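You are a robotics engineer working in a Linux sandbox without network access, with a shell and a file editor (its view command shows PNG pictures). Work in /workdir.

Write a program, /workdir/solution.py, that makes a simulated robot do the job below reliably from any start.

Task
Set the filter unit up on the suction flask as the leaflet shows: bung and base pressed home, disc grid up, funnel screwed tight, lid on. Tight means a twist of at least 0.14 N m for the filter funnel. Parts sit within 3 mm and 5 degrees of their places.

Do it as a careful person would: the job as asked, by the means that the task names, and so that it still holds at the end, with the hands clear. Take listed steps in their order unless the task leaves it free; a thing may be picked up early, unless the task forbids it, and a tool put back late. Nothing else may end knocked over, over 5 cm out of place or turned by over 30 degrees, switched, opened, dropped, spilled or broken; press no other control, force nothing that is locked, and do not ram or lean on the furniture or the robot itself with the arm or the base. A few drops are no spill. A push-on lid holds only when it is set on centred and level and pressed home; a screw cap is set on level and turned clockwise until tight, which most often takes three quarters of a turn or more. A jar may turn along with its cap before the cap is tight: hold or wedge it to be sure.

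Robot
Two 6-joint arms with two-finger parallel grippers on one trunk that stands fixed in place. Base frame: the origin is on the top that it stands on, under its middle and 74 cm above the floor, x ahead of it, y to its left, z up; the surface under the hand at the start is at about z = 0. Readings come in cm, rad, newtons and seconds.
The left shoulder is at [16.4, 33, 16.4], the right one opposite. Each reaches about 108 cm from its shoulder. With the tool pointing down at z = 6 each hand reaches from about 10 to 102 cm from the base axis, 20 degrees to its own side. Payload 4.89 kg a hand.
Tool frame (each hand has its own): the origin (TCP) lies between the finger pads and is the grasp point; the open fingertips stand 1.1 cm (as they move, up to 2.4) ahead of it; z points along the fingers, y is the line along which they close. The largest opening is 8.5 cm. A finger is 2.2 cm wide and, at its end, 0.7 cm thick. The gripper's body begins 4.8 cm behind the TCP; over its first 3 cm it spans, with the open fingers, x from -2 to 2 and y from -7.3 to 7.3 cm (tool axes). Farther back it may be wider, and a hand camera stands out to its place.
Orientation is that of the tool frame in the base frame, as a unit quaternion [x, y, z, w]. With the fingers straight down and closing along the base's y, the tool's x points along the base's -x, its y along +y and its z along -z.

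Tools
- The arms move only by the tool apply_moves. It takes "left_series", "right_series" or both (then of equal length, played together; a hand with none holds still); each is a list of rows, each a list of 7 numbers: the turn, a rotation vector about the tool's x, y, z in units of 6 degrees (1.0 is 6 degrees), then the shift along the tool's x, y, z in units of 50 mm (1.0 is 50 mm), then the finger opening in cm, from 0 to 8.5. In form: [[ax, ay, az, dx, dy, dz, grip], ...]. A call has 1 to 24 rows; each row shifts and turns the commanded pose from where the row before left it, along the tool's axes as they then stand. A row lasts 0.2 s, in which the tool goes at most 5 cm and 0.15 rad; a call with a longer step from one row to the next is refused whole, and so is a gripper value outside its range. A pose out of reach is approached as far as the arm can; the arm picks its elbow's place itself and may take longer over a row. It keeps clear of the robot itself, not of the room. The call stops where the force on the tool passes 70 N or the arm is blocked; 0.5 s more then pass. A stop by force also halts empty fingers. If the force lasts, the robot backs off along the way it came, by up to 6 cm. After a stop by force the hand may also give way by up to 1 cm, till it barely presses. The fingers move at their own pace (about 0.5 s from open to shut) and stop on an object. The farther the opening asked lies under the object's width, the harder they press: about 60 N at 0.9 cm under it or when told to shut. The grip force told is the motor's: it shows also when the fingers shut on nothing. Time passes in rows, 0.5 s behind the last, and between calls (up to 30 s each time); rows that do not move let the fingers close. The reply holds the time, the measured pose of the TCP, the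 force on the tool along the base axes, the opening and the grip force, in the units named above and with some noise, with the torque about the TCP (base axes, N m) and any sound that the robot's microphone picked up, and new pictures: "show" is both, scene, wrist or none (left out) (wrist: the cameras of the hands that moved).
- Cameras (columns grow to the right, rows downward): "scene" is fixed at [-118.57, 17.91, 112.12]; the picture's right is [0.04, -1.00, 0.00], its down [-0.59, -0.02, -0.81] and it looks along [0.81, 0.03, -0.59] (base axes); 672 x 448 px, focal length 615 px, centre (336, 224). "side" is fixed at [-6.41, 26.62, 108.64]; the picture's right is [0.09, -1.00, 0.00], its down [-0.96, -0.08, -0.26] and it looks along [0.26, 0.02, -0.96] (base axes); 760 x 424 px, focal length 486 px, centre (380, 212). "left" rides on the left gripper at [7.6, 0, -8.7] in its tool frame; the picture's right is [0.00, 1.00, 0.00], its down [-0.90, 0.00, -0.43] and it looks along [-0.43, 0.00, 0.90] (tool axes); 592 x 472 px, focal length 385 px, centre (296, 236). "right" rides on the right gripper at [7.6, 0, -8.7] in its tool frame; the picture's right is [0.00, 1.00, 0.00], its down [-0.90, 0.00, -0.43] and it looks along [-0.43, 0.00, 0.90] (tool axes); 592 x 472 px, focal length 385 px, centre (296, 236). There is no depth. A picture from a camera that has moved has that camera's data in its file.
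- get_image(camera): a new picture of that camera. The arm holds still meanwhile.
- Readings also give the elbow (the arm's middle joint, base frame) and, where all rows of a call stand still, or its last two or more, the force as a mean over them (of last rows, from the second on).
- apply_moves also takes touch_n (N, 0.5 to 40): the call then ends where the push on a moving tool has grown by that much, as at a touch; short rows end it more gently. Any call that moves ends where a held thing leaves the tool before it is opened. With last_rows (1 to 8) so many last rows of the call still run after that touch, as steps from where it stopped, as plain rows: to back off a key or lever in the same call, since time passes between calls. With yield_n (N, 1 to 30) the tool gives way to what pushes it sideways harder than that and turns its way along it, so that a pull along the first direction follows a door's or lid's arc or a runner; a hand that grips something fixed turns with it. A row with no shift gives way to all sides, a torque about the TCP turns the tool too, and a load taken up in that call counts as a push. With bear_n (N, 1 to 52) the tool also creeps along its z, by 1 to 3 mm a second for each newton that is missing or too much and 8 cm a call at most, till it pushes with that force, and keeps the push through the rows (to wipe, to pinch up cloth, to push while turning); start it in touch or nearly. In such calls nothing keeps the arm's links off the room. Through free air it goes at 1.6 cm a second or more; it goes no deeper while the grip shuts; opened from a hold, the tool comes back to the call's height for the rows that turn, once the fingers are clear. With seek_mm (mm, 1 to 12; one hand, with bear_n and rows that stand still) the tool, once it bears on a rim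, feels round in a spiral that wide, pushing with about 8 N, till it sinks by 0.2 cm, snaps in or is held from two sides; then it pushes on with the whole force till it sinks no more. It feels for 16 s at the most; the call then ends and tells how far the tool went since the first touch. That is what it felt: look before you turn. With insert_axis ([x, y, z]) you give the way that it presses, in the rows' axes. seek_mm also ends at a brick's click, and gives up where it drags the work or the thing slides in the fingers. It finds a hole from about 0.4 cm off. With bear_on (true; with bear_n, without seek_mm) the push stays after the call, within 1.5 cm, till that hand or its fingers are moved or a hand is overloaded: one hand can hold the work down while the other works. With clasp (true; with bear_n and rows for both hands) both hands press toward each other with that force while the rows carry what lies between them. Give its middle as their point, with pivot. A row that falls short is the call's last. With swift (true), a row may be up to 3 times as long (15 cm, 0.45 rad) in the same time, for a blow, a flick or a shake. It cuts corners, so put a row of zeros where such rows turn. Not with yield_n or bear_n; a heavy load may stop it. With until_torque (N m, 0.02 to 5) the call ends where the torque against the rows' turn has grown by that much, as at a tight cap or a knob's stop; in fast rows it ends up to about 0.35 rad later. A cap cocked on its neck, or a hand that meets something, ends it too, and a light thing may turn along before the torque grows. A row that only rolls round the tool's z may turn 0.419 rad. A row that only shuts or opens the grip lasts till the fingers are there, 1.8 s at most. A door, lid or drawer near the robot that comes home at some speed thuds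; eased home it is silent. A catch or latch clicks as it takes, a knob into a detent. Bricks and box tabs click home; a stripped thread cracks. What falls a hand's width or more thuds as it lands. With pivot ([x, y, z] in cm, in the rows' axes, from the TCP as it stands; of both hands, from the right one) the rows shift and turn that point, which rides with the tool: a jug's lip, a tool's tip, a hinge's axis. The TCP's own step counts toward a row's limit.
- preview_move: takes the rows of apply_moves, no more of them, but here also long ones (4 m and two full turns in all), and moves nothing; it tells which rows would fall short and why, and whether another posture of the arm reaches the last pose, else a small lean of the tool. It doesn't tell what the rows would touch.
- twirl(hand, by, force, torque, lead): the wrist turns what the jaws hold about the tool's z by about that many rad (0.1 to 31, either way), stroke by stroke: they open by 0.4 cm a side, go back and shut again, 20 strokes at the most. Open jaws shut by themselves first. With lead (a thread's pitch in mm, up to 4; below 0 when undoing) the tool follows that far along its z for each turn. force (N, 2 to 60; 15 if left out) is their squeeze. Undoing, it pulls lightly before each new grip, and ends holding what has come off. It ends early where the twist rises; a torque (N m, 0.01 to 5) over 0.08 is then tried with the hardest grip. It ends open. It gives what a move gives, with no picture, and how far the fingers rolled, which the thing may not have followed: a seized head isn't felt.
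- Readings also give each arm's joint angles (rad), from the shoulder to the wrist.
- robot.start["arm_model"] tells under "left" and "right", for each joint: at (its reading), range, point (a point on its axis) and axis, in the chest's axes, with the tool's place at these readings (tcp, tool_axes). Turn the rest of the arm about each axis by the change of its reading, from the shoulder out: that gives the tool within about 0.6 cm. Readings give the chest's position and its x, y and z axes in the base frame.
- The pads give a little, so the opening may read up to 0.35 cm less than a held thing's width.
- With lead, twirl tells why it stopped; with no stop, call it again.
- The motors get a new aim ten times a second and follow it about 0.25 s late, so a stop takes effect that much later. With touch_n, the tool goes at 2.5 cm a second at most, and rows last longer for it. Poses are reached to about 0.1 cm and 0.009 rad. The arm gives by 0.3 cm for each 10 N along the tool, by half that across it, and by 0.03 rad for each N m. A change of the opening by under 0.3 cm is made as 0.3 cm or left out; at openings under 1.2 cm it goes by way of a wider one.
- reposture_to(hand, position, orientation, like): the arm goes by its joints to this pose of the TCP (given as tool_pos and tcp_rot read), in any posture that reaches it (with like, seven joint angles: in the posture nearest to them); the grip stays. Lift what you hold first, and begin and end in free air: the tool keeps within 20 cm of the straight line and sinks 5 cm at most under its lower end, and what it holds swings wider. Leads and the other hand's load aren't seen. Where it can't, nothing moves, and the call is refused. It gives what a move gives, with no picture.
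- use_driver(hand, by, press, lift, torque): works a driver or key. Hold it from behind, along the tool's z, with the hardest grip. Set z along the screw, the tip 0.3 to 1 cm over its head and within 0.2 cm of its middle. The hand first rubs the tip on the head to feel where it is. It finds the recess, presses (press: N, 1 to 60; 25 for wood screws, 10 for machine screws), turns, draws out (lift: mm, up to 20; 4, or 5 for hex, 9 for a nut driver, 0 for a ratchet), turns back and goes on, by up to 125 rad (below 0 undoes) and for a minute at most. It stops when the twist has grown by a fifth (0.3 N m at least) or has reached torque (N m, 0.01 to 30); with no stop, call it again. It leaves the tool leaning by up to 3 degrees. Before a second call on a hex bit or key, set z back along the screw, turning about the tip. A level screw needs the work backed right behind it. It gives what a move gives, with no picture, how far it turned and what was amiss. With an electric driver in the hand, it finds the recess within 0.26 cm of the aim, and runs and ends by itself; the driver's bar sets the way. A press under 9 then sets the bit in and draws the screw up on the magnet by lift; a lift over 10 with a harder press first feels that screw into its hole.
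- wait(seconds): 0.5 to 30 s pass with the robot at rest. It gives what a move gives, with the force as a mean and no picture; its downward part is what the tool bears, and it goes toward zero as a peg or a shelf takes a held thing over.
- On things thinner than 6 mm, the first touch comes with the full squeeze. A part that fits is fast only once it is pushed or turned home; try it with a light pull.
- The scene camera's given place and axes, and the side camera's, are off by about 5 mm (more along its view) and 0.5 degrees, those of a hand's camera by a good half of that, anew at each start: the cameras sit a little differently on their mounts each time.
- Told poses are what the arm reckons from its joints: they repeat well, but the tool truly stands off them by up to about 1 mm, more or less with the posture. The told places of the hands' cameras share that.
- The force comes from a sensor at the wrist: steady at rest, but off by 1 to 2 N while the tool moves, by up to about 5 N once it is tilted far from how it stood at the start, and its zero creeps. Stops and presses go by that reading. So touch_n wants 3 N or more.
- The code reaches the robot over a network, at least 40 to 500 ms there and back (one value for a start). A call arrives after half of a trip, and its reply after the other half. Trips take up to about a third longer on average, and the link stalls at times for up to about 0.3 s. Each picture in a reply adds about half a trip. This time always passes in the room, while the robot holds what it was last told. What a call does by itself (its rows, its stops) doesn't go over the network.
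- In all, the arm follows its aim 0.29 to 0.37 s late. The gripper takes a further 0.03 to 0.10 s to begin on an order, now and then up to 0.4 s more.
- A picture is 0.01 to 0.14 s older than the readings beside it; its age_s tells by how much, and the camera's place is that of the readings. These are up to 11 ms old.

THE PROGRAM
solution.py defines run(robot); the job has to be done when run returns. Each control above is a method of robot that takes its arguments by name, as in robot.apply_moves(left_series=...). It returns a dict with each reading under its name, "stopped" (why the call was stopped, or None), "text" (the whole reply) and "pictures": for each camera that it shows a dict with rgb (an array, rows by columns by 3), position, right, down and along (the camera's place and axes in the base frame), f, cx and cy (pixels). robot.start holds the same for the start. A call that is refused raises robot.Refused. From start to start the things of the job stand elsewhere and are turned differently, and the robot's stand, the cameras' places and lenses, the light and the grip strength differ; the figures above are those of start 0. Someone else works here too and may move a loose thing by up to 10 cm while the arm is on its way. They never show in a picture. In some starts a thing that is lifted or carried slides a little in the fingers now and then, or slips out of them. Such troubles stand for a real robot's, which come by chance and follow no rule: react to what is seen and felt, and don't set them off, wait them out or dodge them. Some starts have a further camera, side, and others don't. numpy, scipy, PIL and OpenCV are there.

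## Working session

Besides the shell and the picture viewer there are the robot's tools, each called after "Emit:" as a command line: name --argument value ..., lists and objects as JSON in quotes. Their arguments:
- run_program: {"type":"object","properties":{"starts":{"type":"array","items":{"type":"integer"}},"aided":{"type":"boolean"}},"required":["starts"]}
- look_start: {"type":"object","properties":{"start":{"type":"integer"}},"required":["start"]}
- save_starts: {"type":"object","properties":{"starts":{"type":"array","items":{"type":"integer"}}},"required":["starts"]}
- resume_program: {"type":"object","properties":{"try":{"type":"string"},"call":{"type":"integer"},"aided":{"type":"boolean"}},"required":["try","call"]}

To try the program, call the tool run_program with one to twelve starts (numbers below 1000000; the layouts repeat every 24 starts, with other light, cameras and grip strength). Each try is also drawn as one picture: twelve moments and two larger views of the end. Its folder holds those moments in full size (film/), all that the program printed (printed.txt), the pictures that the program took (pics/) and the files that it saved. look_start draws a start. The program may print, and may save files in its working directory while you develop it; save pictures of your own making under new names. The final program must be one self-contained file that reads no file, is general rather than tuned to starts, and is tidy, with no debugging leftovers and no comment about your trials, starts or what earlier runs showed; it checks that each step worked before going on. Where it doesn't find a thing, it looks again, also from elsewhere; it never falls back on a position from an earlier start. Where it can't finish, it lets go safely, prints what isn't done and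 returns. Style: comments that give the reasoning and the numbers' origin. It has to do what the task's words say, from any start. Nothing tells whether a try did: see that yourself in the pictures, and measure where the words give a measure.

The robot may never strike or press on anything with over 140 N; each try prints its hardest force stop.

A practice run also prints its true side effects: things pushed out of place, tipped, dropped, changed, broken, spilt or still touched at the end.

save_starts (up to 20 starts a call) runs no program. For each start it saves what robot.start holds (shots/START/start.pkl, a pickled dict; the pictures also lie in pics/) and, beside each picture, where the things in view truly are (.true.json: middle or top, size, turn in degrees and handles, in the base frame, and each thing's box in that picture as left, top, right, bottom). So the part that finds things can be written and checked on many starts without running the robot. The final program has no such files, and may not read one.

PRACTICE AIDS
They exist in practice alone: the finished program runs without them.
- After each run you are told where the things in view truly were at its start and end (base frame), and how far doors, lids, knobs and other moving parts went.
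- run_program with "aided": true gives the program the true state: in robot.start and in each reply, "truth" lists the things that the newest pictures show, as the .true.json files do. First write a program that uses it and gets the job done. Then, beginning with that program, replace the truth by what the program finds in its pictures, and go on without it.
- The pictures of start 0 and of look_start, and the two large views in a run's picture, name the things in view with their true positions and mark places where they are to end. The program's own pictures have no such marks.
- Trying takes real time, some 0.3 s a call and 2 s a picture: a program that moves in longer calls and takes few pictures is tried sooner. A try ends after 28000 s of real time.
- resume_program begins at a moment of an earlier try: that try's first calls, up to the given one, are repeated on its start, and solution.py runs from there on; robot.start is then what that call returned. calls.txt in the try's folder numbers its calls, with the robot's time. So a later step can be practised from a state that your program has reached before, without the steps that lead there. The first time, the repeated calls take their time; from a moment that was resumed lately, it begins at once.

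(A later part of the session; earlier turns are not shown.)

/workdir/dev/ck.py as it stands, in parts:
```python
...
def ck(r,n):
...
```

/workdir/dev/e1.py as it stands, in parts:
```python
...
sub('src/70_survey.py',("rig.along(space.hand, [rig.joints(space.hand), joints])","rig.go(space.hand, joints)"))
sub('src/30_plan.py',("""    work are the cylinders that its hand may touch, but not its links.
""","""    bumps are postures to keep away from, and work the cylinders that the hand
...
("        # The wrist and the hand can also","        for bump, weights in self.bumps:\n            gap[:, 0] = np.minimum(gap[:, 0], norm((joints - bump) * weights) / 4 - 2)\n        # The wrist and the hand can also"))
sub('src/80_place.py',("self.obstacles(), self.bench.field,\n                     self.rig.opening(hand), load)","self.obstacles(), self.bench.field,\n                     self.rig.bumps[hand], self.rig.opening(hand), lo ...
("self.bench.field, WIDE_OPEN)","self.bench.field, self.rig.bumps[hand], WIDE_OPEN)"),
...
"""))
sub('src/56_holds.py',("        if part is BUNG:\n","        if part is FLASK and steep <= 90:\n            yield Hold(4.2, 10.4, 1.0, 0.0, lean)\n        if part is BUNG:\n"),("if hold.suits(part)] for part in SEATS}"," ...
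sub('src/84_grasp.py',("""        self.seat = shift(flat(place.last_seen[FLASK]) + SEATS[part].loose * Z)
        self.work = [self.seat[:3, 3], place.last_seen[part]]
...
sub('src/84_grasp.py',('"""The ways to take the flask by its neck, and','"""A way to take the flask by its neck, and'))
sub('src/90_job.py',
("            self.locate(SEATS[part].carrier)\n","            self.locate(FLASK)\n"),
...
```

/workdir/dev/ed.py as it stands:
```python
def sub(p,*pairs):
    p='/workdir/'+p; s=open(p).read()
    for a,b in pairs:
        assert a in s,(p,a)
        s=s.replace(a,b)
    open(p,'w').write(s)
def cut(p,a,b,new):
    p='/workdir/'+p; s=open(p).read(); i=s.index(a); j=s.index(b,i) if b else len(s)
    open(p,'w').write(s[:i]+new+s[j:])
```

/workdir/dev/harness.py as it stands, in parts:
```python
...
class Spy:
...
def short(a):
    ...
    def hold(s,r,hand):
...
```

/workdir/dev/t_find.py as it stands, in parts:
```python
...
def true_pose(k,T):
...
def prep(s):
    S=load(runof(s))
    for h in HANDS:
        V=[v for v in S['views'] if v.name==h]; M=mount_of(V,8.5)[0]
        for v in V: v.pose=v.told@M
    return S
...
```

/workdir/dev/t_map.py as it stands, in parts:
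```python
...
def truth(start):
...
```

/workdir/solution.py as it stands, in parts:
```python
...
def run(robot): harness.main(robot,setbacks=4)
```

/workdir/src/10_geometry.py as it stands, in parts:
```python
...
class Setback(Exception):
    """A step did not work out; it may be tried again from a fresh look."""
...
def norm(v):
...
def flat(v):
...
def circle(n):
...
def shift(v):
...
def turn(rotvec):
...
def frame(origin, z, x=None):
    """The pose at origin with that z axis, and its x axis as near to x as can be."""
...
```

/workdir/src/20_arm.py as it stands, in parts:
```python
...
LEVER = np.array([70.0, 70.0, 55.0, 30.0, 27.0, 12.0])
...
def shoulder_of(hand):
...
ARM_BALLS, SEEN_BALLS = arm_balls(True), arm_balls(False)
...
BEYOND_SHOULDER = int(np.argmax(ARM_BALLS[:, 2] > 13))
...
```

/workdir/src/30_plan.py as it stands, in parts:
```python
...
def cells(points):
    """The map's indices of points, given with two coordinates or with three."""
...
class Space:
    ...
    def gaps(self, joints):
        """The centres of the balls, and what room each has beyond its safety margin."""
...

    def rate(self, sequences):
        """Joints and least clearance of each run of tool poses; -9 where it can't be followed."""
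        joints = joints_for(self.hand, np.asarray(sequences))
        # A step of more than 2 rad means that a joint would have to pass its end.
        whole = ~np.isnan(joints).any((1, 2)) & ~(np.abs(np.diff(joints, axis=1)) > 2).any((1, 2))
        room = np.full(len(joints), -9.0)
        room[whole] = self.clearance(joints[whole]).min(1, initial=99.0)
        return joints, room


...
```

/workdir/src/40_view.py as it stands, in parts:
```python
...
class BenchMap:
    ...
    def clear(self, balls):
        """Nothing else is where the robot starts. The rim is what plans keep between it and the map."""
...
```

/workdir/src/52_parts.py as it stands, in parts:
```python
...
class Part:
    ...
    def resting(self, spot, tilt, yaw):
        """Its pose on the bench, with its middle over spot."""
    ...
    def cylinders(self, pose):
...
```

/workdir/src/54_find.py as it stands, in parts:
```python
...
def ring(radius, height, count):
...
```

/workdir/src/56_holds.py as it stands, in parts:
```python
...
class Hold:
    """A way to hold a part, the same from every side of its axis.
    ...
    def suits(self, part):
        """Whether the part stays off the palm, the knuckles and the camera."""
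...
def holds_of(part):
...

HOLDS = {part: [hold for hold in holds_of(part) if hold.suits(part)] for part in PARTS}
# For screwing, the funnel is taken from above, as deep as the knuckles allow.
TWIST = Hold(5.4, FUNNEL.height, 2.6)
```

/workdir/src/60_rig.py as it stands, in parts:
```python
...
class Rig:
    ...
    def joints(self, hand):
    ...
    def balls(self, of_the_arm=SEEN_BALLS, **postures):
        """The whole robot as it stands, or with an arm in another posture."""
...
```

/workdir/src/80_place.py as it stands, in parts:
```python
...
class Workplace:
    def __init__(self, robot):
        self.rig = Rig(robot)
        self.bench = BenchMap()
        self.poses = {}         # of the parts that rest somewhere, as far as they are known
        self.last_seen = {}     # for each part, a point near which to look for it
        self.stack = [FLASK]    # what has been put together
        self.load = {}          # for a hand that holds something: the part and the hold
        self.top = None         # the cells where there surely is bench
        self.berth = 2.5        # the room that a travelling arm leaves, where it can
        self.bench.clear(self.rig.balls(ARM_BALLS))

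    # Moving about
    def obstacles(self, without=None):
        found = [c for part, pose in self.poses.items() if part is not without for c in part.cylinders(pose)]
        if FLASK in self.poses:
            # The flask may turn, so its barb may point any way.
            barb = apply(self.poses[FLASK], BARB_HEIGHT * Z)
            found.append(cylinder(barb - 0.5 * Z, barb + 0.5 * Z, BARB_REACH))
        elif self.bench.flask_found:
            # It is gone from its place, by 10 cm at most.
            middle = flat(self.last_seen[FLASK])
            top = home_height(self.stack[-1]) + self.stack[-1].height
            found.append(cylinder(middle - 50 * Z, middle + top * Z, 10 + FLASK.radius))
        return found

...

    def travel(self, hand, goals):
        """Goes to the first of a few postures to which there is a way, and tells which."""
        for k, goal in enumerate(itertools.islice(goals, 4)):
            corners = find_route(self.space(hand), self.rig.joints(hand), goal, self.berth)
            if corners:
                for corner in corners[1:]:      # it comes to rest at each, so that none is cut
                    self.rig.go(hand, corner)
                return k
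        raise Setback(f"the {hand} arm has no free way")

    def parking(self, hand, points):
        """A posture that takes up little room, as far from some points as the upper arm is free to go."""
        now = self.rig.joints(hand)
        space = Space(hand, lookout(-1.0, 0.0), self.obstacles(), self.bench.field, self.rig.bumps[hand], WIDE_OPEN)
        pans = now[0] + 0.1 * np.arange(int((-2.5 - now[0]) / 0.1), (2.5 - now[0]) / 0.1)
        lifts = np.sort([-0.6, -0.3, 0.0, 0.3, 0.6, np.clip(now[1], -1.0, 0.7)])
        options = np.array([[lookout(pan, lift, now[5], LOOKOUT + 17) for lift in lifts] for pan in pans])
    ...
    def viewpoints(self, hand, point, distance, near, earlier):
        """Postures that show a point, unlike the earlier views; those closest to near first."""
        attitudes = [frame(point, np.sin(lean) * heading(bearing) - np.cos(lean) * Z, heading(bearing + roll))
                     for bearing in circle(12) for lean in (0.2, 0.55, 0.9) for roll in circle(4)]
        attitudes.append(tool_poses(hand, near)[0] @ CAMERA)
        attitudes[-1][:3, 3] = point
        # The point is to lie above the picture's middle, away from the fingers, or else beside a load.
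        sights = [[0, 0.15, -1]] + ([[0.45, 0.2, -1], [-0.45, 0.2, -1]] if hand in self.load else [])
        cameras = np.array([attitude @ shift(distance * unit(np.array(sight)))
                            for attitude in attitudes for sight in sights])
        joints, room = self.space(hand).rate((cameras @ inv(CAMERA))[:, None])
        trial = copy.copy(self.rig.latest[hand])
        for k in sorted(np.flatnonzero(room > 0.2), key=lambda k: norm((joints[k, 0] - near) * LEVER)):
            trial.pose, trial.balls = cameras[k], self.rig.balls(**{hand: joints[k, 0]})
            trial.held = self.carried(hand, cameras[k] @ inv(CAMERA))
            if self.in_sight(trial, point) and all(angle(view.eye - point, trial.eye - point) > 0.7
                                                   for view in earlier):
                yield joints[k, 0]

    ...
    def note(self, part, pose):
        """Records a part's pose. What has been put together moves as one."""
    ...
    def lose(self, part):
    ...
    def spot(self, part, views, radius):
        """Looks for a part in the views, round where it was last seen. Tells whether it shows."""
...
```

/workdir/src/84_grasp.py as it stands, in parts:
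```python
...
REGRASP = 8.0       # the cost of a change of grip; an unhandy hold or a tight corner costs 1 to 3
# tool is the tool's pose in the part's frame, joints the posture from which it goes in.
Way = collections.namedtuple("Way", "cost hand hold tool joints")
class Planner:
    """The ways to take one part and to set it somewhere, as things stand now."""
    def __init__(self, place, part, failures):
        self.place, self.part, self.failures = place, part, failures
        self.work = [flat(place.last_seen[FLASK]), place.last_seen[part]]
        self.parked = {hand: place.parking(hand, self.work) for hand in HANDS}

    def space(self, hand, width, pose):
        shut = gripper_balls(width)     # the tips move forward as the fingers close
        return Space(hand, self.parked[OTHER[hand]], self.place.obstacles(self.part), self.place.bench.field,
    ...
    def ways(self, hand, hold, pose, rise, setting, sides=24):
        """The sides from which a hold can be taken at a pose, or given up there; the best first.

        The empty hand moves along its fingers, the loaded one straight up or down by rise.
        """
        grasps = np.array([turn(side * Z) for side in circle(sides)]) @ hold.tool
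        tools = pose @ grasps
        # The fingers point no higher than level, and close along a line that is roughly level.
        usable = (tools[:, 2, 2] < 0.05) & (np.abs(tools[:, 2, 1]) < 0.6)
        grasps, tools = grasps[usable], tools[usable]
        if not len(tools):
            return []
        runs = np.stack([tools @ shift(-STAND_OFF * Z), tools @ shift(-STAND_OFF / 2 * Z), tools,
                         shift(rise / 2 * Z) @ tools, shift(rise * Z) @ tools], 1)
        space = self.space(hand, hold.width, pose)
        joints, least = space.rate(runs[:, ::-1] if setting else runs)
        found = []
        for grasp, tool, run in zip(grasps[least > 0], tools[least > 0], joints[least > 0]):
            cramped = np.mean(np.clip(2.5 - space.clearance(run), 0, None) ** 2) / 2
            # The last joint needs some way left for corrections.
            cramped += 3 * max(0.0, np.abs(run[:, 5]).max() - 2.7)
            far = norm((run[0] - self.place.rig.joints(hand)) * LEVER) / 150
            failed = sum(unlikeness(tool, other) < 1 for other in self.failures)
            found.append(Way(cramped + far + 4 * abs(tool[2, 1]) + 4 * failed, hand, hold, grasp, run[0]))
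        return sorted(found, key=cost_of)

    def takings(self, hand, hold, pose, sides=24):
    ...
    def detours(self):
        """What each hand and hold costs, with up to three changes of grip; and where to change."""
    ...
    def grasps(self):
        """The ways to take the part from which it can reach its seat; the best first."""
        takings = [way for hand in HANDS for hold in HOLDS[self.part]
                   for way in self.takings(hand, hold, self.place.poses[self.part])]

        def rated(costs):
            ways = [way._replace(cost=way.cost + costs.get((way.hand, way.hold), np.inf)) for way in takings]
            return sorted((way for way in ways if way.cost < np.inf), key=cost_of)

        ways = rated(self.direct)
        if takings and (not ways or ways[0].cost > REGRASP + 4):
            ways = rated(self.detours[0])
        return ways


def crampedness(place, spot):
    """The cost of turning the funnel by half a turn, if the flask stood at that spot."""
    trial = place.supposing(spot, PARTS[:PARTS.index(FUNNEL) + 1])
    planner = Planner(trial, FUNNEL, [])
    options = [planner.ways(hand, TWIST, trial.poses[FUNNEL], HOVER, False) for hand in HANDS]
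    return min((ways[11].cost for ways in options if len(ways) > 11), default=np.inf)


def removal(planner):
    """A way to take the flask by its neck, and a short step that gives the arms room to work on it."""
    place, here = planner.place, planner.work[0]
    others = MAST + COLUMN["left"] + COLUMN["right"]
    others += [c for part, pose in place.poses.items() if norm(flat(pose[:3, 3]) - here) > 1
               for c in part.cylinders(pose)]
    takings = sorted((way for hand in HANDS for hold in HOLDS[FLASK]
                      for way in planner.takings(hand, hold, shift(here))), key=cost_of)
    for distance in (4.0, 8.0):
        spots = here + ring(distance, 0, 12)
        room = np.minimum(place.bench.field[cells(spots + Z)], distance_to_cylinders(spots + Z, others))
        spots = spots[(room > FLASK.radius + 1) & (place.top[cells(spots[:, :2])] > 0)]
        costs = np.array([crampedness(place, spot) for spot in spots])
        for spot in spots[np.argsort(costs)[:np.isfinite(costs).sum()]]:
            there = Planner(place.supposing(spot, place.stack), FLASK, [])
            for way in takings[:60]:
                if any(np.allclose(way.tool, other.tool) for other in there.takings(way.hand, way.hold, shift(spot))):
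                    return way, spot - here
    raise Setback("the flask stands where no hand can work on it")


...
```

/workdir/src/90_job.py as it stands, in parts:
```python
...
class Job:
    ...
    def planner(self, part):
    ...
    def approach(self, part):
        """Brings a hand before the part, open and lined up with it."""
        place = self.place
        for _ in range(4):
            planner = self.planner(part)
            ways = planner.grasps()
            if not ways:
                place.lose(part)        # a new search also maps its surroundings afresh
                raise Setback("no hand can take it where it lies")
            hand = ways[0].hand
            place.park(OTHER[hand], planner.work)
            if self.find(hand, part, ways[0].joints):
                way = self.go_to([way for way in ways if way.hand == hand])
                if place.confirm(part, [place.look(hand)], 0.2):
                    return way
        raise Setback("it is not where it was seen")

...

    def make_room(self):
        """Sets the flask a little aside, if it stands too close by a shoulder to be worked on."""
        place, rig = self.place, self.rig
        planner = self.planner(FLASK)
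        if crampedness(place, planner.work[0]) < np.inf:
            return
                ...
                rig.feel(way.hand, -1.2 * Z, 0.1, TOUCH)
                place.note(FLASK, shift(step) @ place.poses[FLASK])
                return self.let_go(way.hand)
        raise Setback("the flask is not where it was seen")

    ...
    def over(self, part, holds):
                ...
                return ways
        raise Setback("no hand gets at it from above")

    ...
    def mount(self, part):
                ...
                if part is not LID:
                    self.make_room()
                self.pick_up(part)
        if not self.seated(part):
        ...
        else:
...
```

View /workdir/v/m13.png

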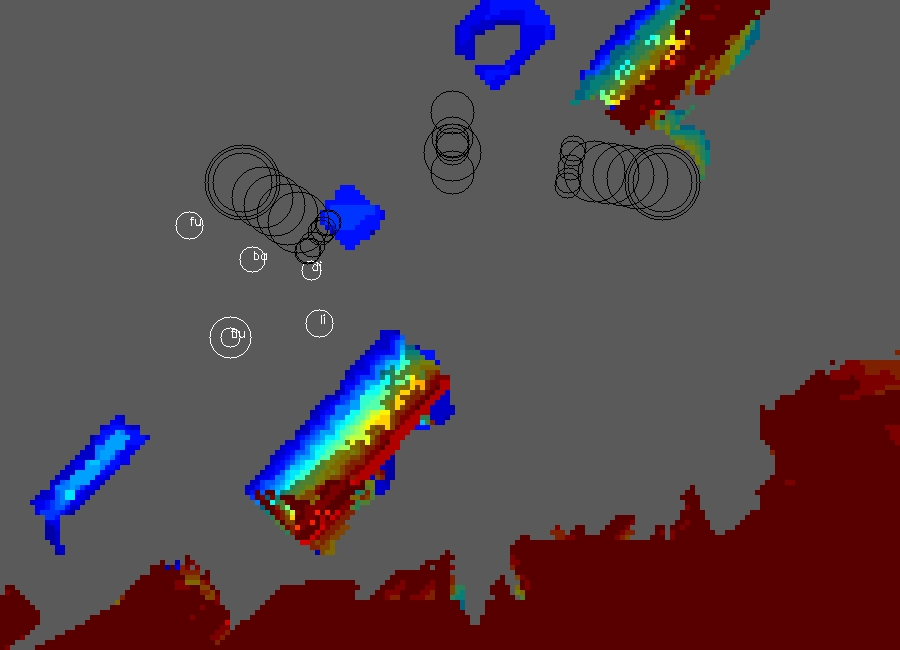

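```bash
cd /workdir; cat src/52_parts.py src/54_find.py; sed -n 1,200p src/20_arm.py | grep -n -A22 "^ARM_BALLS\|^PLAN_LOW" | head -70; cat dev/t_plan.py
```

```text
# ---------------------------------------------------------------------------
# The parts, as measured in close-up pictures. Each stands as it is assembled,
# with its foot at height 0.
# ---------------------------------------------------------------------------

class Part:
    """A part of the unit.

    profile is its outside in (radius, height), and hollow goes on from there
    round the inside. rests are the tilts of its axis, in degrees, at which it
    can lie on the bench: one for each side of its convex hull.
    """

    def __init__(self, name, colour, profile, hollow, rims, rests, opaque=None):
        self.name, self.colour, self.rests = name, colour, rests
        self.profile = np.array(profile, float)
        self.radius, self.height = self.profile.max(0)
        self.walls = [(a, b) for a, b in zip(profile, profile[1:]) if b[1] - a[1] > 0.25]
        self.solid = Solid(rims, self.walls, [profile + hollow] if opaque is None else opaque)
        self.bulk = Solid([], [], [profile + [(0, self.height), (0, 0)]])    # for what it hides

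    def middle(self, pose):
        return apply(pose, self.height / 2 * Z)

    def resting(self, spot, tilt, yaw):
        """Its pose on the bench, with its middle over spot."""
        axis = np.sin(tilt) * heading(yaw) + np.cos(tilt) * Z
        lift = np.max(self.profile @ [np.sin(tilt), -np.cos(tilt)])
        return frame(flat(spot - self.height / 2 * axis) + lift * Z, axis)

    def cylinders(self, pose):
        return [cylinder(apply(pose, z0 * Z), apply(pose, z1 * Z), max(r0, r1))
                for (r0, z0), (r1, z1) in self.walls]


FLASK = Part("flask", None,
             profile=[(4.35, 0), (4.35, 0.2), (4.35, 0.4), (4.35, 0.65), (2.05, 7.4), (2.02, 10.6),
                      (2.12, 10.6), (2.12, 11.0)],
             hollow=[], opaque=[], rests=[0],
             rims=[(4.32, 0.7), (2.12, 11.0), (1.7, 10.9)])
BARB_HEIGHT, BARB_REACH = 8.2, 4.9      # the flask's hose barb
BUNG = Part("bung", "blue",
            profile=[(1.48, 0), (1.76, 1.3), (2.1, 1.3), (2.1, 2.7)],
            hollow=[(0.66, 2.7), (0.48, 2.4), (0.48, 0)], rests=[0, 64.5, 90, 180],
            rims=[(2.1, 2.7), (0.66, 2.7), (2.1, 1.3), (1.48, 0)])
BASE = Part("base", "orange",
            profile=[(0.37, 0), (0.495, 0.1), (0.495, 4.8), (1.1, 4.8), (1.1, 5.4), (0.85, 5.4), (2.77, 6.0),
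                     (2.77, 7.1), (2.45, 7.1), (2.45, 8.2)],
            hollow=[(2.2, 8.2), (2.12, 7.8), (0, 7.8), (0, 0)], rests=[90, 67.5, 105, 180],
            rims=[(2.45, 8.2), (2.2, 8.2), (2.76, 7.1), (2.77, 6.0), (1.1, 5.37), (1.08, 4.8), (0.37, 0)])
DISC = Part("disc", "white",
            profile=[(2.05, 0), (2.05, 0.9)], hollow=[(0, 0.9), (0, 0)], rests=[0, 90, 180],
            rims=[(1.99, 0.88), (2.04, 0)])
FUNNEL = Part("funnel", "orange",
              profile=[(2.88, 0), (2.88, 1.63), (2.41, 2.15), (2.75, 7.8)], hollow=[],
              opaque=[[(2.59, 0), (2.88, 0), (2.88, 1.63), (2.41, 2.15), (1.8, 2.15), (2.5, 1.3)]],
              rests=[91, 0, 180],
              rims=[(2.74, 7.8), (2.88, 0), (2.59, 0), (2.89, 1.63), (2.43, 2.15),
                    (2.57, 4.46), (2.72, 6.7)])     # the last two are its graduation marks
LID = Part("lid", "white",
           profile=[(2.2, 0), (2.4, 0.6), (2.85, 0.6), (2.85, 0.95), (0.79, 1.0), (0.79, 2.5), (0.68, 2.6)],
           hollow=[(0, 2.6), (0, 0)], rests=[0, 142, 180],
           rims=[(2.85, 0.95), (2.84, 0.6), (0.68, 2.6), (2.2, 0)])
PARTS = [FLASK, BUNG, BASE, DISC, FUNNEL, LID]
# ---------------------------------------------------------------------------
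# Finding a part on the bench.
# ---------------------------------------------------------------------------

IN_HOLDER = 0.6     # how high the base's foot is when its stem stands in the holder


def colour_masks(view):
    """Where the picture is blue, orange or white; the grey bench gives the camera's cast."""
    logs = np.log(view.edges.smooth + 8)
    red, green, blue = np.moveaxis(logs - np.median(logs - logs[..., 1:2], axis=(0, 1)), 2, 0)
    # White is what is lighter than the bench round about, the dark robot left out.
    bench = (~view.robot_mask() & (np.abs(red - blue) < 0.15)).astype(np.float32)
    around = cv2.blur(green * bench, (181, 181)) / (cv2.blur(bench, (181, 181)) + 1e-6)
    masks = {"blue": blue - red > 0.45,
             "orange": (red - blue > 0.28) & (red - green < 0.55) & (red > green),
             "white": (green > around + 0.15) & (np.abs(red - blue) < 0.2)}
    return {name: mask.astype(np.float32) for name, mask in masks.items()}


def ring(radius, height, count):
    return np.array([radius * heading(a) + height * Z for a in circle(count)])


def outline_votes(view, places, solid):
    """How well an upright solid's outline lies on edges, at nine spots within each cell."""
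    nudges = np.array([[x, y, 0] for x in (-1, 0, 1) for y in (-1, 0, 1)], np.float32) / 3
    votes, offsets = np.zeros((len(places), len(nudges))), flat(view.eye - places)
    # The outline changes only slowly with the distance, and merely turns with the bearing.
    bands = np.rint(norm(offsets) / 6)
    for band in np.unique(bands):
        points, tangents = solid.outline(np.array([6 * band, 0, view.eye[2] - places[0, 2]]))
        some, toward = slice(None, None, len(points) // 45 + 1), unit(offsets[bands == band])
        axes = np.stack([toward, np.cross(Z, toward), Z + 0 * toward], 1)
        points = places[bands == band][:, None] + points[some] @ axes
        along = unit(view.project(points + 0.05 * tangents[some] @ axes) - view.project(points))
        for k, nudge in enumerate(nudges):
            votes[bands == band, k] = view.edges.agreement(
                view.project(points + nudge), along[..., ::-1] * [1, -1]).mean(1)
    return votes


def colour_votes(view, places, colour):
    """How much more of a colour there is at each place than round about it."""
    inner, outer = (sample(view.colours[colour], view.project(places[:, None] + ring(radius, 0, 12)))
                    for radius in (1.3, 6.0))
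    return (inner.mean(1) - outer.mean(1))[:, None]


def likely_spots(views, region, votes, sought, height, least):
    """The peaks of the votes for something at a height, averaged over the views that show it."""
    total, count = np.zeros((*GRID_SIZE[:2], 9)), np.full(GRID_SIZE[:2], 0.5)
    for view in views:
        shown = region.copy()
        shown[region] = covered(view, PLACES[region] + height * Z)
        if shown.any():
            total[shown] += votes(view, PLACES[shown] + height * Z, sought)
            count[shown] += 1
    score = total.max(2) / count
    spots = []
    while score.max() > least and len(spots) < 5:
        around = within(5, PLACES.reshape(-1, 3)[np.argmax(score)])
        spots.append(PLACES[around & (score > 0.8 * score.max())].mean(0))
        score[around] = 0
    return spots


def barb_showing(pose, views):
    """How plainly the flask's hose barb, a light bar, stands out from its neck in some direction."""
    out = np.array([heading(a) for a in circle(60)])[:, None]
    points = pose[:3, 3] + BARB_HEIGHT * Z + out * np.linspace(2.7, BARB_REACH - 0.4, 5)[:, None]
    total, count = 0, 1
    for view in views:
        aside = 0.9 * unit(np.cross(out, view.eye - points))
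        middle, left, right = (np.log(sample(view.edges.smooth, view.project(points + k * aside)).mean(2) + 8)
                               for k in (0, -1, 1))
        shown = view.shows(points)
        total += np.sum(shown * np.clip((middle - np.maximum(left, right)) / 0.12, 0, 1), 1)
        count += shown.sum(1)
    return np.max(total / count)


def painted(part, pose, views):
    """The share of the part's body that shows its colour."""
    if part is FLASK:
        return barb_showing(pose, views)
    if part is DISC:
        # Only its grid face is white.
        points = ring(1.3, part.height, 12)
        facing = [view for view in views if angle(view.eye - pose[:3, 3], pose[:3, 2]) < 1.35]
        if not facing:
            return 1 - max(painted_at(apply(pose, points), colour, views)
                           for colour in ("blue", "orange", "white"))
        views = facing
    else:
        points = np.vstack([ring(0.35 * (r0 + r1), (z0 + z1) / 2, 8) for (r0, z0), (r1, z1) in part.walls])
    return painted_at(apply(pose, points), part.colour, views)


def painted_at(points, colour, views):
    values = np.concatenate([sample(view.colours[colour], view.project(points)[None])[0][view.shows(points)]
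                             for view in views])
    return values.sum() / max(len(values), 1)


def merit(part, fit):
    """How well a fit suits the part in outline and in colour, from 0 to 1."""
    return fit.support * min(1.0, 1.25 * painted(part, fit.pose, fit.views))


def lies(pose):
    return abs(pose[2, 2]) < 0.95


def fit_on_bench(part, guess, views, off, turned, others=(), samples=1500, polish=True):
    """Refines a resting pose that may be off by so many cm and turned by so many rad."""
    about = frame(part.middle(guess), Z, pose_heading(guess))
    spread = [off, off, 0.06, 0, 0.015 * lies(guess), turned * lies(guess)]
    fit = Fit(part.solid, guess, about, spread, views, others, samples, polish)
    fit.merit = merit(part, fit)
    return fit


def fit_any_rest(part, spot, views):
    """The best fit near a spot, however the part may lie."""
    groups = [[part.resting(spot, tilt * DEG, yaw) for yaw in circle(12 if tilt % 180 else 1)]
              for tilt in part.rests]
    if part is BASE:
        groups.append([shift(flat(spot) + IN_HOLDER * Z)])
    # Colour centres on the base's head and toward the funnel's collar, not on their middles.
    ahead = {BASE: 2.0, FUNNEL: -0.7}.get(part, 0.0)
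    fits = []
    for guesses in groups:
        rough = [fit_on_bench(part, shift(-ahead * flat(guess[:3, 2])) @ guess, views[:3], 0.7, 0.15,
                              samples=500, polish=False) for guess in guesses]
        fits += [fit_on_bench(part, fit.pose, views, 0.25, 0.06, samples=300)
                 for fit in sorted(rough, key=lambda fit: -fit.merit)[:2] if fit.merit > 0.1 or not fits]
    return max(fits, key=lambda fit: fit.merit)


def pose_heading(pose):
    return unit(flat(pose[:3, 2])) if lies(pose) else X


def best_views(views, point, heights, most):
    """The few views that show the surroundings of a point nearest and most completely."""
    around = point + ring(3.5, 2, 8)
    worth = [np.mean(covered(view, around) & ~screened(around, view.eye, heights)) ** 2
             / norm(view.eye - point) for view in views]
    return [views[k] for k in np.argsort(worth)[::-1][:most] if worth[k] > 0.004]


def screened(points, eye, heights):
    """Which of these points have something tall between them and the eye."""
    slope = (eye - points) / (eye[2] - points[..., 2:])
    return np.any([(heights[cells((points + slope * (z - points[..., 2:]))[..., :2])] > z)
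                   & (points[..., 2] < z) & (z < eye[2]) for z in range(12, 26, 2)], 0)


def sightings(part, views, region, heights, standing=None):
    """The poses in a region that the part may have, as fits, the likeliest first.

    standing is the height of its foot, where it is known to stand upright.
    """
    spots = []
    # Glass and the disc's grey back have no colour to go by, and much else is white.
    if standing is not None or part.colour in (None, "white"):
        spots += likely_spots(views, region, outline_votes, part.solid, standing or 0.0, 0.08)
    if standing is None and part.colour:
        spots += likely_spots(views, region, colour_votes, part.colour, min(part.height, 3.5), 0.2)
    if standing is None and part is BASE:
        spots += likely_spots(views, region, colour_votes, part.colour, IN_HOLDER + 7.5, 0.6)
    found = []
    for k, spot in enumerate(spots):
        near = best_views(views, spot + (standing or 0.0) * Z, heights, 4)
        if near and all(norm(spot - earlier) > 1.5 for earlier in spots[:k]):
            found.append(fit_any_rest(part, spot, near) if standing is None
                         else fit_on_bench(part, shift(spot + standing * Z), near, 0.5, 0))
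    return sorted(found, key=lambda fit: -fit.merit)
14:PLAN_LOW = np.maximum(JOINT_LOW + 0.05, [-9, -9, 0.3, -9, 0.25, -9])
15-PLAN_HIGH = JOINT_HIGH - [0.05, 0.05, 0.04, 0.05, 0.1, 0.05]
16-MIRROR = {"right": np.array([1.0, 1.0, 1.0, 1.0]), "left": np.array([1.0, -1.0, 1.0, 1.0])}
17-# About how many cm the arm's outline moves for one rad of each joint.
18-LEVER = np.array([70.0, 70.0, 55.0, 30.0, 27.0, 12.0])
19-WIDE_OPEN = 8.5
20-
21-# The robot's fixed members, as its cameras show them: the mast's foot, plate
22-# and leaning pole, and each arm's foot and column.
23-MAST = [cylinder([0, 0, 0], [0, 0, 9], 5.8),
24-        cylinder([4, 0, 8], [4, 0, 11], 4.5),
25-        cylinder([-3, 0, 8], [-3, 0, 11], 4.2),
26-        cylinder([-8, 0, 8], [-8, 0, 12], 4.4),
27-        cylinder([0, 0, 10], [-30, 0, 130], 3.4)]
28-COLUMN = {hand: [cylinder([6, y, 0], [6, y, 4], 7.6),
29-                 cylinder([6, y, 4], [6, y, 8], 7.0),
30-                 cylinder([6, y, 8], [6, y, 23.3], 6.1)]
31-          for hand, y in (("left", 42), ("right", -42))}
32-
33-
34-def mirrored(hand, poses):
35-    return poses * MIRROR[hand][:, None] * MIRROR[hand]
36-
--
138:ARM_BALLS, SEEN_BALLS = arm_balls(True), arm_balls(False)
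139-FIRST_OF_WRIST = int(np.argmax(ARM_BALLS[:, 4] > FOREARM - 1))
140-BEYOND_SHOULDER = int(np.argmax(ARM_BALLS[:, 2] > 13))
141-# The hand camera, its bracket, and the box on the gripper's other side.
142-CAMERA_BALLS = np.array([[8.2, 0, -9.9, 2.3], [5, 0, -11.5, 1.6],
143-                         [-4.5, 0, -9.5, 2.2], [-4.5, 0, -11, 2.2]])
144-
145-
146-def gripper_balls(opening):
147-    """Balls (x, y, z, radius) in the tool frame that cover the palm, knuckles and fingers."""
148-    half, tip = opening / 2, fingertip(opening)
149-    balls = [[0, 0, -7.4, 2.7]]
150-    for s in (-1, 1):
151-        balls += [[0, s * 2.8, -8.3, 2.4],
152-                  [0, s * (5.3 + 0.2 * half), -6.2 - 0.5 * half, 2.1],
153-                  [0, s * (3.7 + 0.6 * half), tip - 6.8, 2.1]]
154-        for x in (-1, 1):
155-            balls += [[0.9 * x, s * (half + 2.2), tip - 4.8, 1.3],
156-                      [0.9 * x, s * (half + 0.8), tip - 4.5, 1.1],
157-                      [0.85 * x, s * (half + 0.33), tip - 0.3, 0.38]]
158-            balls += [[0.5 * x, s * (half + 0.7), tip - back, 0.75] for back in (1.2, 2.2, 3.2)]
159-    return np.array(balls)
160-
from t_find import *
def fake(s):
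    T=truth(s); st=pickle.load(open(f'/workdir/shots/{s}/start.pkl','rb'))
    class R: start=dict(st)
    pl=Workplace(R)
    try:
        S=load(runof(s)); pl.bench=S['bench']
        for h in HANDS: R.start[h+'_joint angles']=np.insert(S['js'][-1][h],2,0); pl.rig.latest[h]=[v for v in S['views'] if v.name==h][-1]
        rec=True
        if not hasattr(pl.bench,'rays'):
            f=f'/workdir/runs/{runof(s)}/rays.pkl'
            if not os.path.exists(f):
                P=[(stereo(S['views'][k:k+3])[0],v) for k,v in enumerate(S['views']) if v in S['stations']]
                pickle.dump((np.vstack([p for p,v in P]),np.vstack([unit(p-v.eye) for p,v in P])),open(f,'wb'))
            pl.bench.points,pl.bench.rays=pickle.load(open(f,'rb'))
    except IndexError: rec=False
    pl.bench.void=np.zeros(GRID_SIZE,bool)
    for p in PARTS: pl.note(p,true_pose(p.name,T))
    if rec and not os.environ.get('TRUE'): pl.bench.forget(pl.obstacles()); pl.bench.update()
    else: pl.bench.heights=true_heights(T); pl.bench.field=distance_field(under(pl.bench.heights)); pl.bench.measured=lambda:pl.bench.heights
    pl.top=pl.between_things(pl.poses[FLASK][:3,3])
    return pl
def lean(h): return np.arctan2(-h.tool[0,2],-h.tool[2,2])/DEG
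def one(s):
    pl=fake(s); o=f'{s:2d}'; t=time.time()
    for p in SEATS:
        P=Planner(pl,p,[]); W=P.grasps()
        o+=f' |{p.name[:2]} '+(f'{W[0].hand[0]} {lean(W[0].hold):4.0f} {W[0].cost:4.1f}{" " if (W[0].hand,W[0].hold) in P.direct else "*"}' if W else f' NONE {len(P.direct):2d}    ')
        pl.note(p,shift(flat(P.seat[:3,3])+SEATS[p].home*Z)); 
        if p in(BUNG,BASE,FUNNEL):
            hd=Hold(5.4,7.8,2.6) if p is FUNNEL else Hold(1.2-PLAY,{BUNG:2.7,BASE:7.8}[p])
            P=Planner(pl,p,[]); o+=' %2d/%2d'%tuple(len(P.ways(h,hd,pl.poses[p],3,False)) for h in HANDS)
        pl.stack.append(p)
    return o+' %.0fs'%(time.time()-t)
if __name__=='__main__':
    from multiprocessing import Pool
    cv2.setNumThreads(1)
    for p in SEATS: print(p.name,[int(round(lean(h))) for h in HOLDS[p]])
    for o in Pool(2).imap(one,eval(sys.argv[1])): print(o)
```

```bash
cd /workdir/dev; cat > /tmp/b.py <<'E'
import sys; sys.path.insert(0,'/workdir/dev')
from ck import *
job=ck('037_start13',197); pl=job.place; rig=job.rig
T=truth(13); pl.note(BASE,true_pose('base',T))
def ends(width,height,radius,depth,lean,flip):
    h=Hold(width,0,depth); h.tool=shift(height*Z+radius*X)@turn(np.pi/2*Y)@frame(np.zeros(3),-Z,X)@turn(flip*np.pi/2*Z)@shift(-h.contact); return h
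L=np.arange(-175,181,5)*DEG
sets={BASE:dict(coarse=(HOLDS[BASE],24),fine=([Hold(5.5,6.55,1.3,0,l) for l in L],72),shallow=([Hold(5.5,6.55,.6,0,l) for l in L[::2]],48),stem=([Hold(1.0,2.5,.6,0,l) for l in L[::2]],48)),
 FUNNEL:dict(coarse=(HOLDS[FUNNEL],24),shallow=([Hold(w,z,.6,0,l) for l in L[::2] for w,z in((5.45,7.0),(5.76,.8))],48),ends=([ends(7.8,3.9,0,-.5,0,f) for f in(-1,1)],48))}
P={p:Planner(pl,p,[]) for p in sets}
for p in sets:
    for n,(H,s) in sets[p].items(): sets[p][n]=([h for h in H if h.suits(p)],s)
    print(p.name,{n:len([w for h in H for w in P[p].takings('right',h,pl.poses[p],s)]) for n,(H,s) in sets[p].items()})
pl.poses={}; pl.bench.flask_found=False; pl.bench.field[:]=99
for p in sets:
  for r in (12,14,16,18,21):
    t=time.time(); o=''
    for yaw in circle(12):
        pose=p.resting(np.array([6+r,-42,0.]),p.rests[0]*DEG,yaw)
        o+=' '+''.join(n[:2] if any(P[p].takings('right',h,pose,s) for h in H) else '..' for n,(H,s) in sets[p].items())
    print(p.name,r,o,round(time.time()-t))
E
python3 /tmp/b.py
```

```text
base {'coarse': 0, 'fine': 0, 'shallow': 2, 'stem': 4}
funnel {'coarse': 0, 'shallow': 18, 'ends': 9}
base 12  cofish.. cofish.. cofish.. ........ ......st ......st ......st ......st ......st ......st cofish.. cofish.. 3
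base 14  cofishst cofishst cofishst ..fishst ....shst ....shst cofishst ....shst ....shst ....shst cofishst cofishst 2
base 16  cofishst cofishst cofishst cofishst cofishst cofishst cofishst cofishst cofishst ..fishst cofishst cofishst 1
base 18  cofishst cofishst cofishst cofishst cofishst cofishst cofishst cofishst cofishst cofishst cofishst cofishst 1
base 21  cofishst cofishst cofishst cofishst cofishst cofishst cofishst cofishst cofishst cofishst cofishst cofishst 1
funnel 12  cosh.. cosh.. ..shen ....en coshen cosh.. cosh.. cosh.. coshen ....en ..shen cosh.. 1
funnel 14  cosh.. coshen coshen coshen coshen coshen cosh.. coshen coshen ..shen coshen coshen 1
funnel 16  cosh.. coshen coshen coshen coshen coshen cosh.. coshen coshen coshen coshen coshen 1
funnel 18  cosh.. coshen coshen coshen coshen coshen cosh.. coshen coshen coshen coshen coshen 0
funnel 21  coshen coshen coshen coshen coshen coshen coshen coshen coshen coshen coshen coshen 0
```

```bash
cd /workdir; cp -r src v/src_bak2; cat > /tmp/e.py <<'E'
import sys; sys.path.insert(0,'/workdir/dev')
from ed import *
sub('src/56_holds.py',('''HOLDS = {part: [hold for hold in holds_of(part) if hold.suits(part)] for part in PARTS}
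''','''def makeshifts(part):
    """Holds by the very fingertips, just to get a part out of a corner."""
    places = {BUNG: [(4.2, 2.05)], BASE: [(5.5, 6.55), (1.0, 2.5)], DISC: [(4.1, 0.8)],
              FUNNEL: [(5.45, 7.0), (5.76, 0.8)], LID: [(1.6, 2.1)]}[part]
    holds = [Hold(width, height, 0.6, 0.7 * (part.height < 3), lean)
             for width, height in places for lean in circle(36) - 175 * DEG]
    return [hold for hold in holds if hold.suits(part)]


HOLDS = {part: [hold for hold in holds_of(part) if hold.suits(part)] for part in PARTS}
'''))
sub('src/80_place.py',('''    def travel(self, hand, goals):''','''    def swing(self, hand):
        """How far the first joint can turn either way. Its housing is low, and has no way round anything."""
        now, space, ends = self.rig.joints(hand), self.space(hand), []
        for way in (-0.05, 0.05):
            postures = now + np.outer(np.arange(100), [way, 0, 0, 0, 0, 0])
            room = space.gaps(postures)[1][:, 1:BEYOND_SHOULDER].min(1)
            ends.append(postures[np.minimum.accumulate(room) > min(0.0, room[0]) - 0.2][-1, 0])
        return ends

    def travel(self, hand, goals):'''),
('''        trial = copy.copy(self.rig.latest[hand])
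        for k in sorted(np.flatnonzero(room > 0.2), key=''','''        trial = copy.copy(self.rig.latest[hand])
        for k in sorted(np.flatnonzero(room > 0.2), key='''),
("self.space(hand).rate((cameras @ inv(CAMERA))[:, None])","self.space(hand).rate((cameras @ inv(CAMERA))[:, None], self.swing(hand))"),
('''        found = [c for part, pose in self.poses.items() if part is not without for c in part.cylinders(pose)]
''','''        # Fingers that take the flask by its neck also lie against the bung.
        found = [c for part, pose in self.poses.items() for c in part.cylinders(pose)
                 if part is not without and (part, without) != (BUNG, FLASK)]
'''))
sub('src/30_plan.py',('''    def rate(self, sequences):
        """Joints and least clearance of each run of tool poses; -9 where it can't be followed."""''','''    def rate(self, sequences, swing=(-9, 9)):
        """Joints and least clearance of each run of tool poses; -9 where it can't be followed.

        swing is the range that the first joint has to keep to.
        """'''),
('''        room = np.full(len(joints), -9.0)
        room[whole]''','''        whole &= np.all((swing[0] <= joints[:, :, 0]) & (joints[:, :, 0] <= swing[1]), 1)
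        room = np.full(len(joints), -9.0)
        room[whole]'''))
sub('src/84_grasp.py',('''for hand in HANDS}

    def space''','''for hand in HANDS}
        self.swing = {hand: place.swing(hand) for hand in HANDS}

    def space'''),("space.rate(runs[:, ::-1] if setting else runs)","space.rate(runs[:, ::-1] if setting else runs, self.swing[hand])"),
('''        takings = [way for hand in HANDS for hold in HOLDS[self.part]
                   for way in self.takings(hand, hold, self.place.poses[self.part])]
''','''        pose = self.place.poses[self.part]
        takings = [way for hand in HANDS for hold in HOLDS[self.part] for way in self.takings(hand, hold, pose)]
'''),
('''            ways = rated(self.detours[0])
        return ways
''','''            ways = rated(self.detours[0])
        if self.direct and not ways:
            ways = sorted((way for hand in HANDS for hold in makeshifts(self.part)
                           for way in self.takings(hand, hold, pose, 48)), key=cost_of)
        return ways
'''),
('''def crampedness(place, spot):
    """The cost of turning the funnel by half a turn, if the flask stood at that spot."""
''','''def crampedness(place, spot, shoulder_room):
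    """The cost of turning the funnel by half a turn, if the flask stood at that spot."""
    if any(norm(flat(spot - shoulder_of(hand))) < shoulder_room for hand in HANDS):
        return np.inf
'''),("def removal(planner):","def removal(planner, shoulder_room):"),("(4.0, 8.0):","(4.0, 8.0, 12.0):"),("crampedness(place, spot) for","crampedness(place, spot, shoulder_room) for"),
('''# tool is the tool's pose''','''FULL_SWING = 26.0   # from this far off its axis, a shoulder's housing gets past the whole stack
# tool is the tool's pose'''))
sub('src/90_job.py',("def make_room(self):","def make_room(self, shoulder_room=0.0):"),("planner.work[0]) < np.inf","planner.work[0], shoulder_room - 0.5) < np.inf"),("removal(planner)","removal(planner, shoulder_room)"),
('''                place.note(FLASK, shift(step) @ place.poses[FLASK])
''','''                foot = place.poses[FLASK][:3, 3]
                for part, pose in list(place.poses.items()):
                    if norm(flat(pose[:3, 3] - foot)) < 2:
                        place.note(part, shift(step) @ pose)
'''),
('''            if not ways:
                place.lose(part) ''','''            if not ways:
                self.make_room(FULL_SWING)
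                place.lose(part) '''),
('''        raise Setback("no hand gets at it from above")''','''        self.make_room()
        raise Setback("no hand gets at it from above")'''))
sub('dev/t_find.py',("for v in V: v.pose=v.told@M","for v in V: v.pose=v.told@M"),("    for h in HANDS:\n        V=","    for v in S['views']: v.held=[]\n    for h in HANDS:\n        V="))
E
python3 /tmp/e.py; cat > /tmp/a.py <<'E'
import sys; sys.path.insert(0,'/workdir/dev')
from ck import *
job=ck('037_start8',323); pl=job.place; rig=job.rig
print(ARM_BALLS[:8])
t=time.time(); P=job.planner(FUNNEL); print(P.swing,time.time()-t); W=P.grasps(); print([(harness.short(w),w.joints.round(2)) for w in W[:3]],time.time()-t)
P=job.planner(LID); W=P.grasps(); print([(harness.short(w),w.joints.round(2)) for w in W[:3]],time.time()-t)
w,s=removal(job.planner(FLASK),26); print(harness.short(w),s,time.time()-t)
job=ck('037_start8',307); pl=job.place; rig=job.rig
P=job.planner(FUNNEL); W=P.grasps(); print([(harness.short(w),w.joints.round(2)) for w in W[:3]],time.time()-t)
job=ck('037_start13',139); pl=job.place; rig=job.rig; pl.note(BASE,true_pose('base',truth(13)))
for p in BASE,FUNNEL:
    P=job.planner(p); W=P.grasps(); print([(harness.short(w),w.hold.width) for w in W[:5]],time.time()-t)
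E
python3 /tmp/a.py
```

```text
[[ 1.    5.    0.    0.    0.    0.    0.    0.    0.    7.  ]
 [ 1.    8.    0.    0.    0.    0.    0.    0.    0.    7.  ]
 [ 1.   11.    0.    0.    0.    0.    0.    0.    0.    7.  ]
 [ 1.   13.8  -0.6   0.    0.    0.    0.    0.    0.    8.1 ]
 [ 1.   13.8   2.99  0.    0.    0.    0.    0.    0.    8.1 ]
 [ 1.   13.8   6.58  0.    0.    0.    0.    0.    0.    8.1 ]
 [ 1.   13.8  10.18  0.    0.    0.    0.    0.    0.    8.1 ]
 [ 1.   13.8  13.77  0.    0.    0.    0.    0.    0.    8.1 ]]
{'left': [np.float64(-3.774), np.float64(0.5760000000000001)], 'right': [np.float64(-0.562), np.float64(4.638)]} 0.1461648941040039
[('way(right -120 c14.0)', array([-0.48, -0.06,  2.4 ,  2.17,  2.05, -1.22])), ('way(right -120 c14.1)', array([-0.4 , -0.13,  2.57,  2.47,  2.13, -1.13])), ('way(right 120 c14.2)', array([-0.48, -0.06,  2.4 ,  2.17,  2.05,  1.92]))] 5.739844083786011
[('way(right -15 c1.5)', array([-0.33,  0.03,  2.23,  2.14,  1.8 , -1.1 ])), ('way(right -15 c1.5)', array([-0.35,  0.05,  2.18,  2.07,  1.77, -0.86])), ('way(right -15 c1.5)', array([-0.31, -0.  ,  2.27,  2.22,  1.83, -1.35]))] 6.12287974357605Traceback (most recent call last):
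  File "/tmp/a.py", line 7, in <module>
    w,s=removal(job.planner(FLASK),26); print(harness.short(w),s,time.time()-t)
        ~~~~~~~^^^^^^^^^^^^^^^^^^^^^^^
  File "/workdir/src/84_grasp.py", line 157, in removal
    raise Setback("the flask stands where no hand can work on it")
lib.Setback: the flask stands where no hand can work on it
```

```bash
cd /workdir; cat > /tmp/e.py <<'E'
import sys; sys.path.insert(0,'/workdir/dev')
from ed import *
sub('src/80_place.py',('''        self.bench.clear(self.rig.balls(ARM_BALLS))
''','''        self.dead_ends = {hand: [] for hand in HANDS}       # postures to which no way was found
        self.bench.clear(self.rig.balls(ARM_BALLS))
'''),('''                return k
        raise Setback(f"the {hand} arm has no free way")
''','''                return k
            self.dead_ends[hand].append(goal)
        raise Setback(f"the {hand} arm has no free way")

    def remoteness(self, hand, joints, near):
        """How far a posture is from another, in cm; much more where a way to one like it was sought in vain."""
        return norm((joints - near) * LEVER) + 300 * sum(norm((joints - goal) * LEVER) < 50
                                                         for goal in self.dead_ends[hand])
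'''),("key=lambda k: norm((joints[k, 0] - near) * LEVER)):","key=lambda k: self.remoteness(hand, joints[k, 0], near)):"),
("[1][:, 1:BEYOND_SHOULDER].min(1)","[1][:, HOUSING]"))
sub('src/84_grasp.py',("far = norm((run[0] - self.place.rig.joints(hand)) * LEVER) / 150","far = self.place.remoteness(hand, run[0], self.place.rig.joints(hand)) / 150"))
sub('src/20_arm.py',("BEYOND_SHOULDER = int(","HOUSING = int(np.argmax(ARM_BALLS[:, 1]))      # the ball round the upper arm's root\nBEYOND_SHOULDER = int("))
E
python3 /tmp/e.py; cat > /tmp/a.py <<'E'
import sys; sys.path.insert(0,'/workdir/dev')
from ck import *
print(HOUSING)
job=ck('037_start8',323); pl=job.place; rig=job.rig
P=job.planner(FLASK); here=P.work[0]; t=time.time()
tk=[w for h in HANDS for hold in HOLDS[FLASK] for w in P.takings(h,hold,shift(here))]; print([harness.short(w) for w in tk])
for d in 4,8,12:
    spots=here+ring(d,0,12); print(d,pl.bench.field[cells(spots+Z)],pl.top[cells(spots[:,:2])],np.round([crampedness(pl,s,26) for s in spots],1))
job=ck('037_start8',307); pl=job.place; rig=job.rig
P=job.planner(FUNNEL); W=P.grasps(); print([(harness.short(w),w.joints.round(2)) for w in W[:3]],time.time()-t)
job=ck('037_start13',139); pl=job.place; rig=job.rig; pl.note(BASE,true_pose('base',truth(13)))
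for p in BASE,FUNNEL:
    P=job.planner(p); W=P.grasps(); print([(harness.short(w),w.hold.width) for w in W[:5]],time.time()-t)
E
python3 /tmp/a.py
```

```text
17
[]
4 [12.81 11.66 12.04 13.6  15.26 17.03 17.69 19.72 19.42 18.44 16.28 14.14] [1 1 1 1 1 1 1 1 1 1 1 1] [inf inf inf inf inf inf inf inf inf inf inf inf]Traceback (most recent call last):
  File "/tmp/a.py", line 8, in <module>
    spots=here+ring(d,0,12); print(d,pl.bench.field[cells(spots+Z)],pl.top[cells(spots[:,:2])],np.round([crampedness(pl,s,26) for s in spots],1))
                                                                                                         ~~~~~~~~~~~^^^^^^^^^
  File "/workdir/src/84_grasp.py", line 135, in crampedness
    options = [planner.ways(hand, TWIST, trial.poses[FUNNEL], HOVER, False) for hand in HANDS]
               ~~~~~~~~~~~~^^^^^^^^^^^^^^^^^^^^^^^^^^^^^^^^^^^^^^^^^^^^^^^^
  File "/workdir/src/84_grasp.py", line 49, in ways
    far = self.place.remoteness(hand, run[0], self.place.rig.joints(hand)) / 150
          ~~~~~~~~~~~~~~~~~~~~~^^^^^^^^^^^^^^^^^^^^^^^^^^^^^^^^^^^^^^^^^^^
  File "/workdir/src/80_place.py", line 70, in remoteness
    for goal in self.dead_ends[hand])
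                ^^^^^^^^^^^^^^
AttributeError: 'Workplace' object has no attribute 'dead_ends'
```

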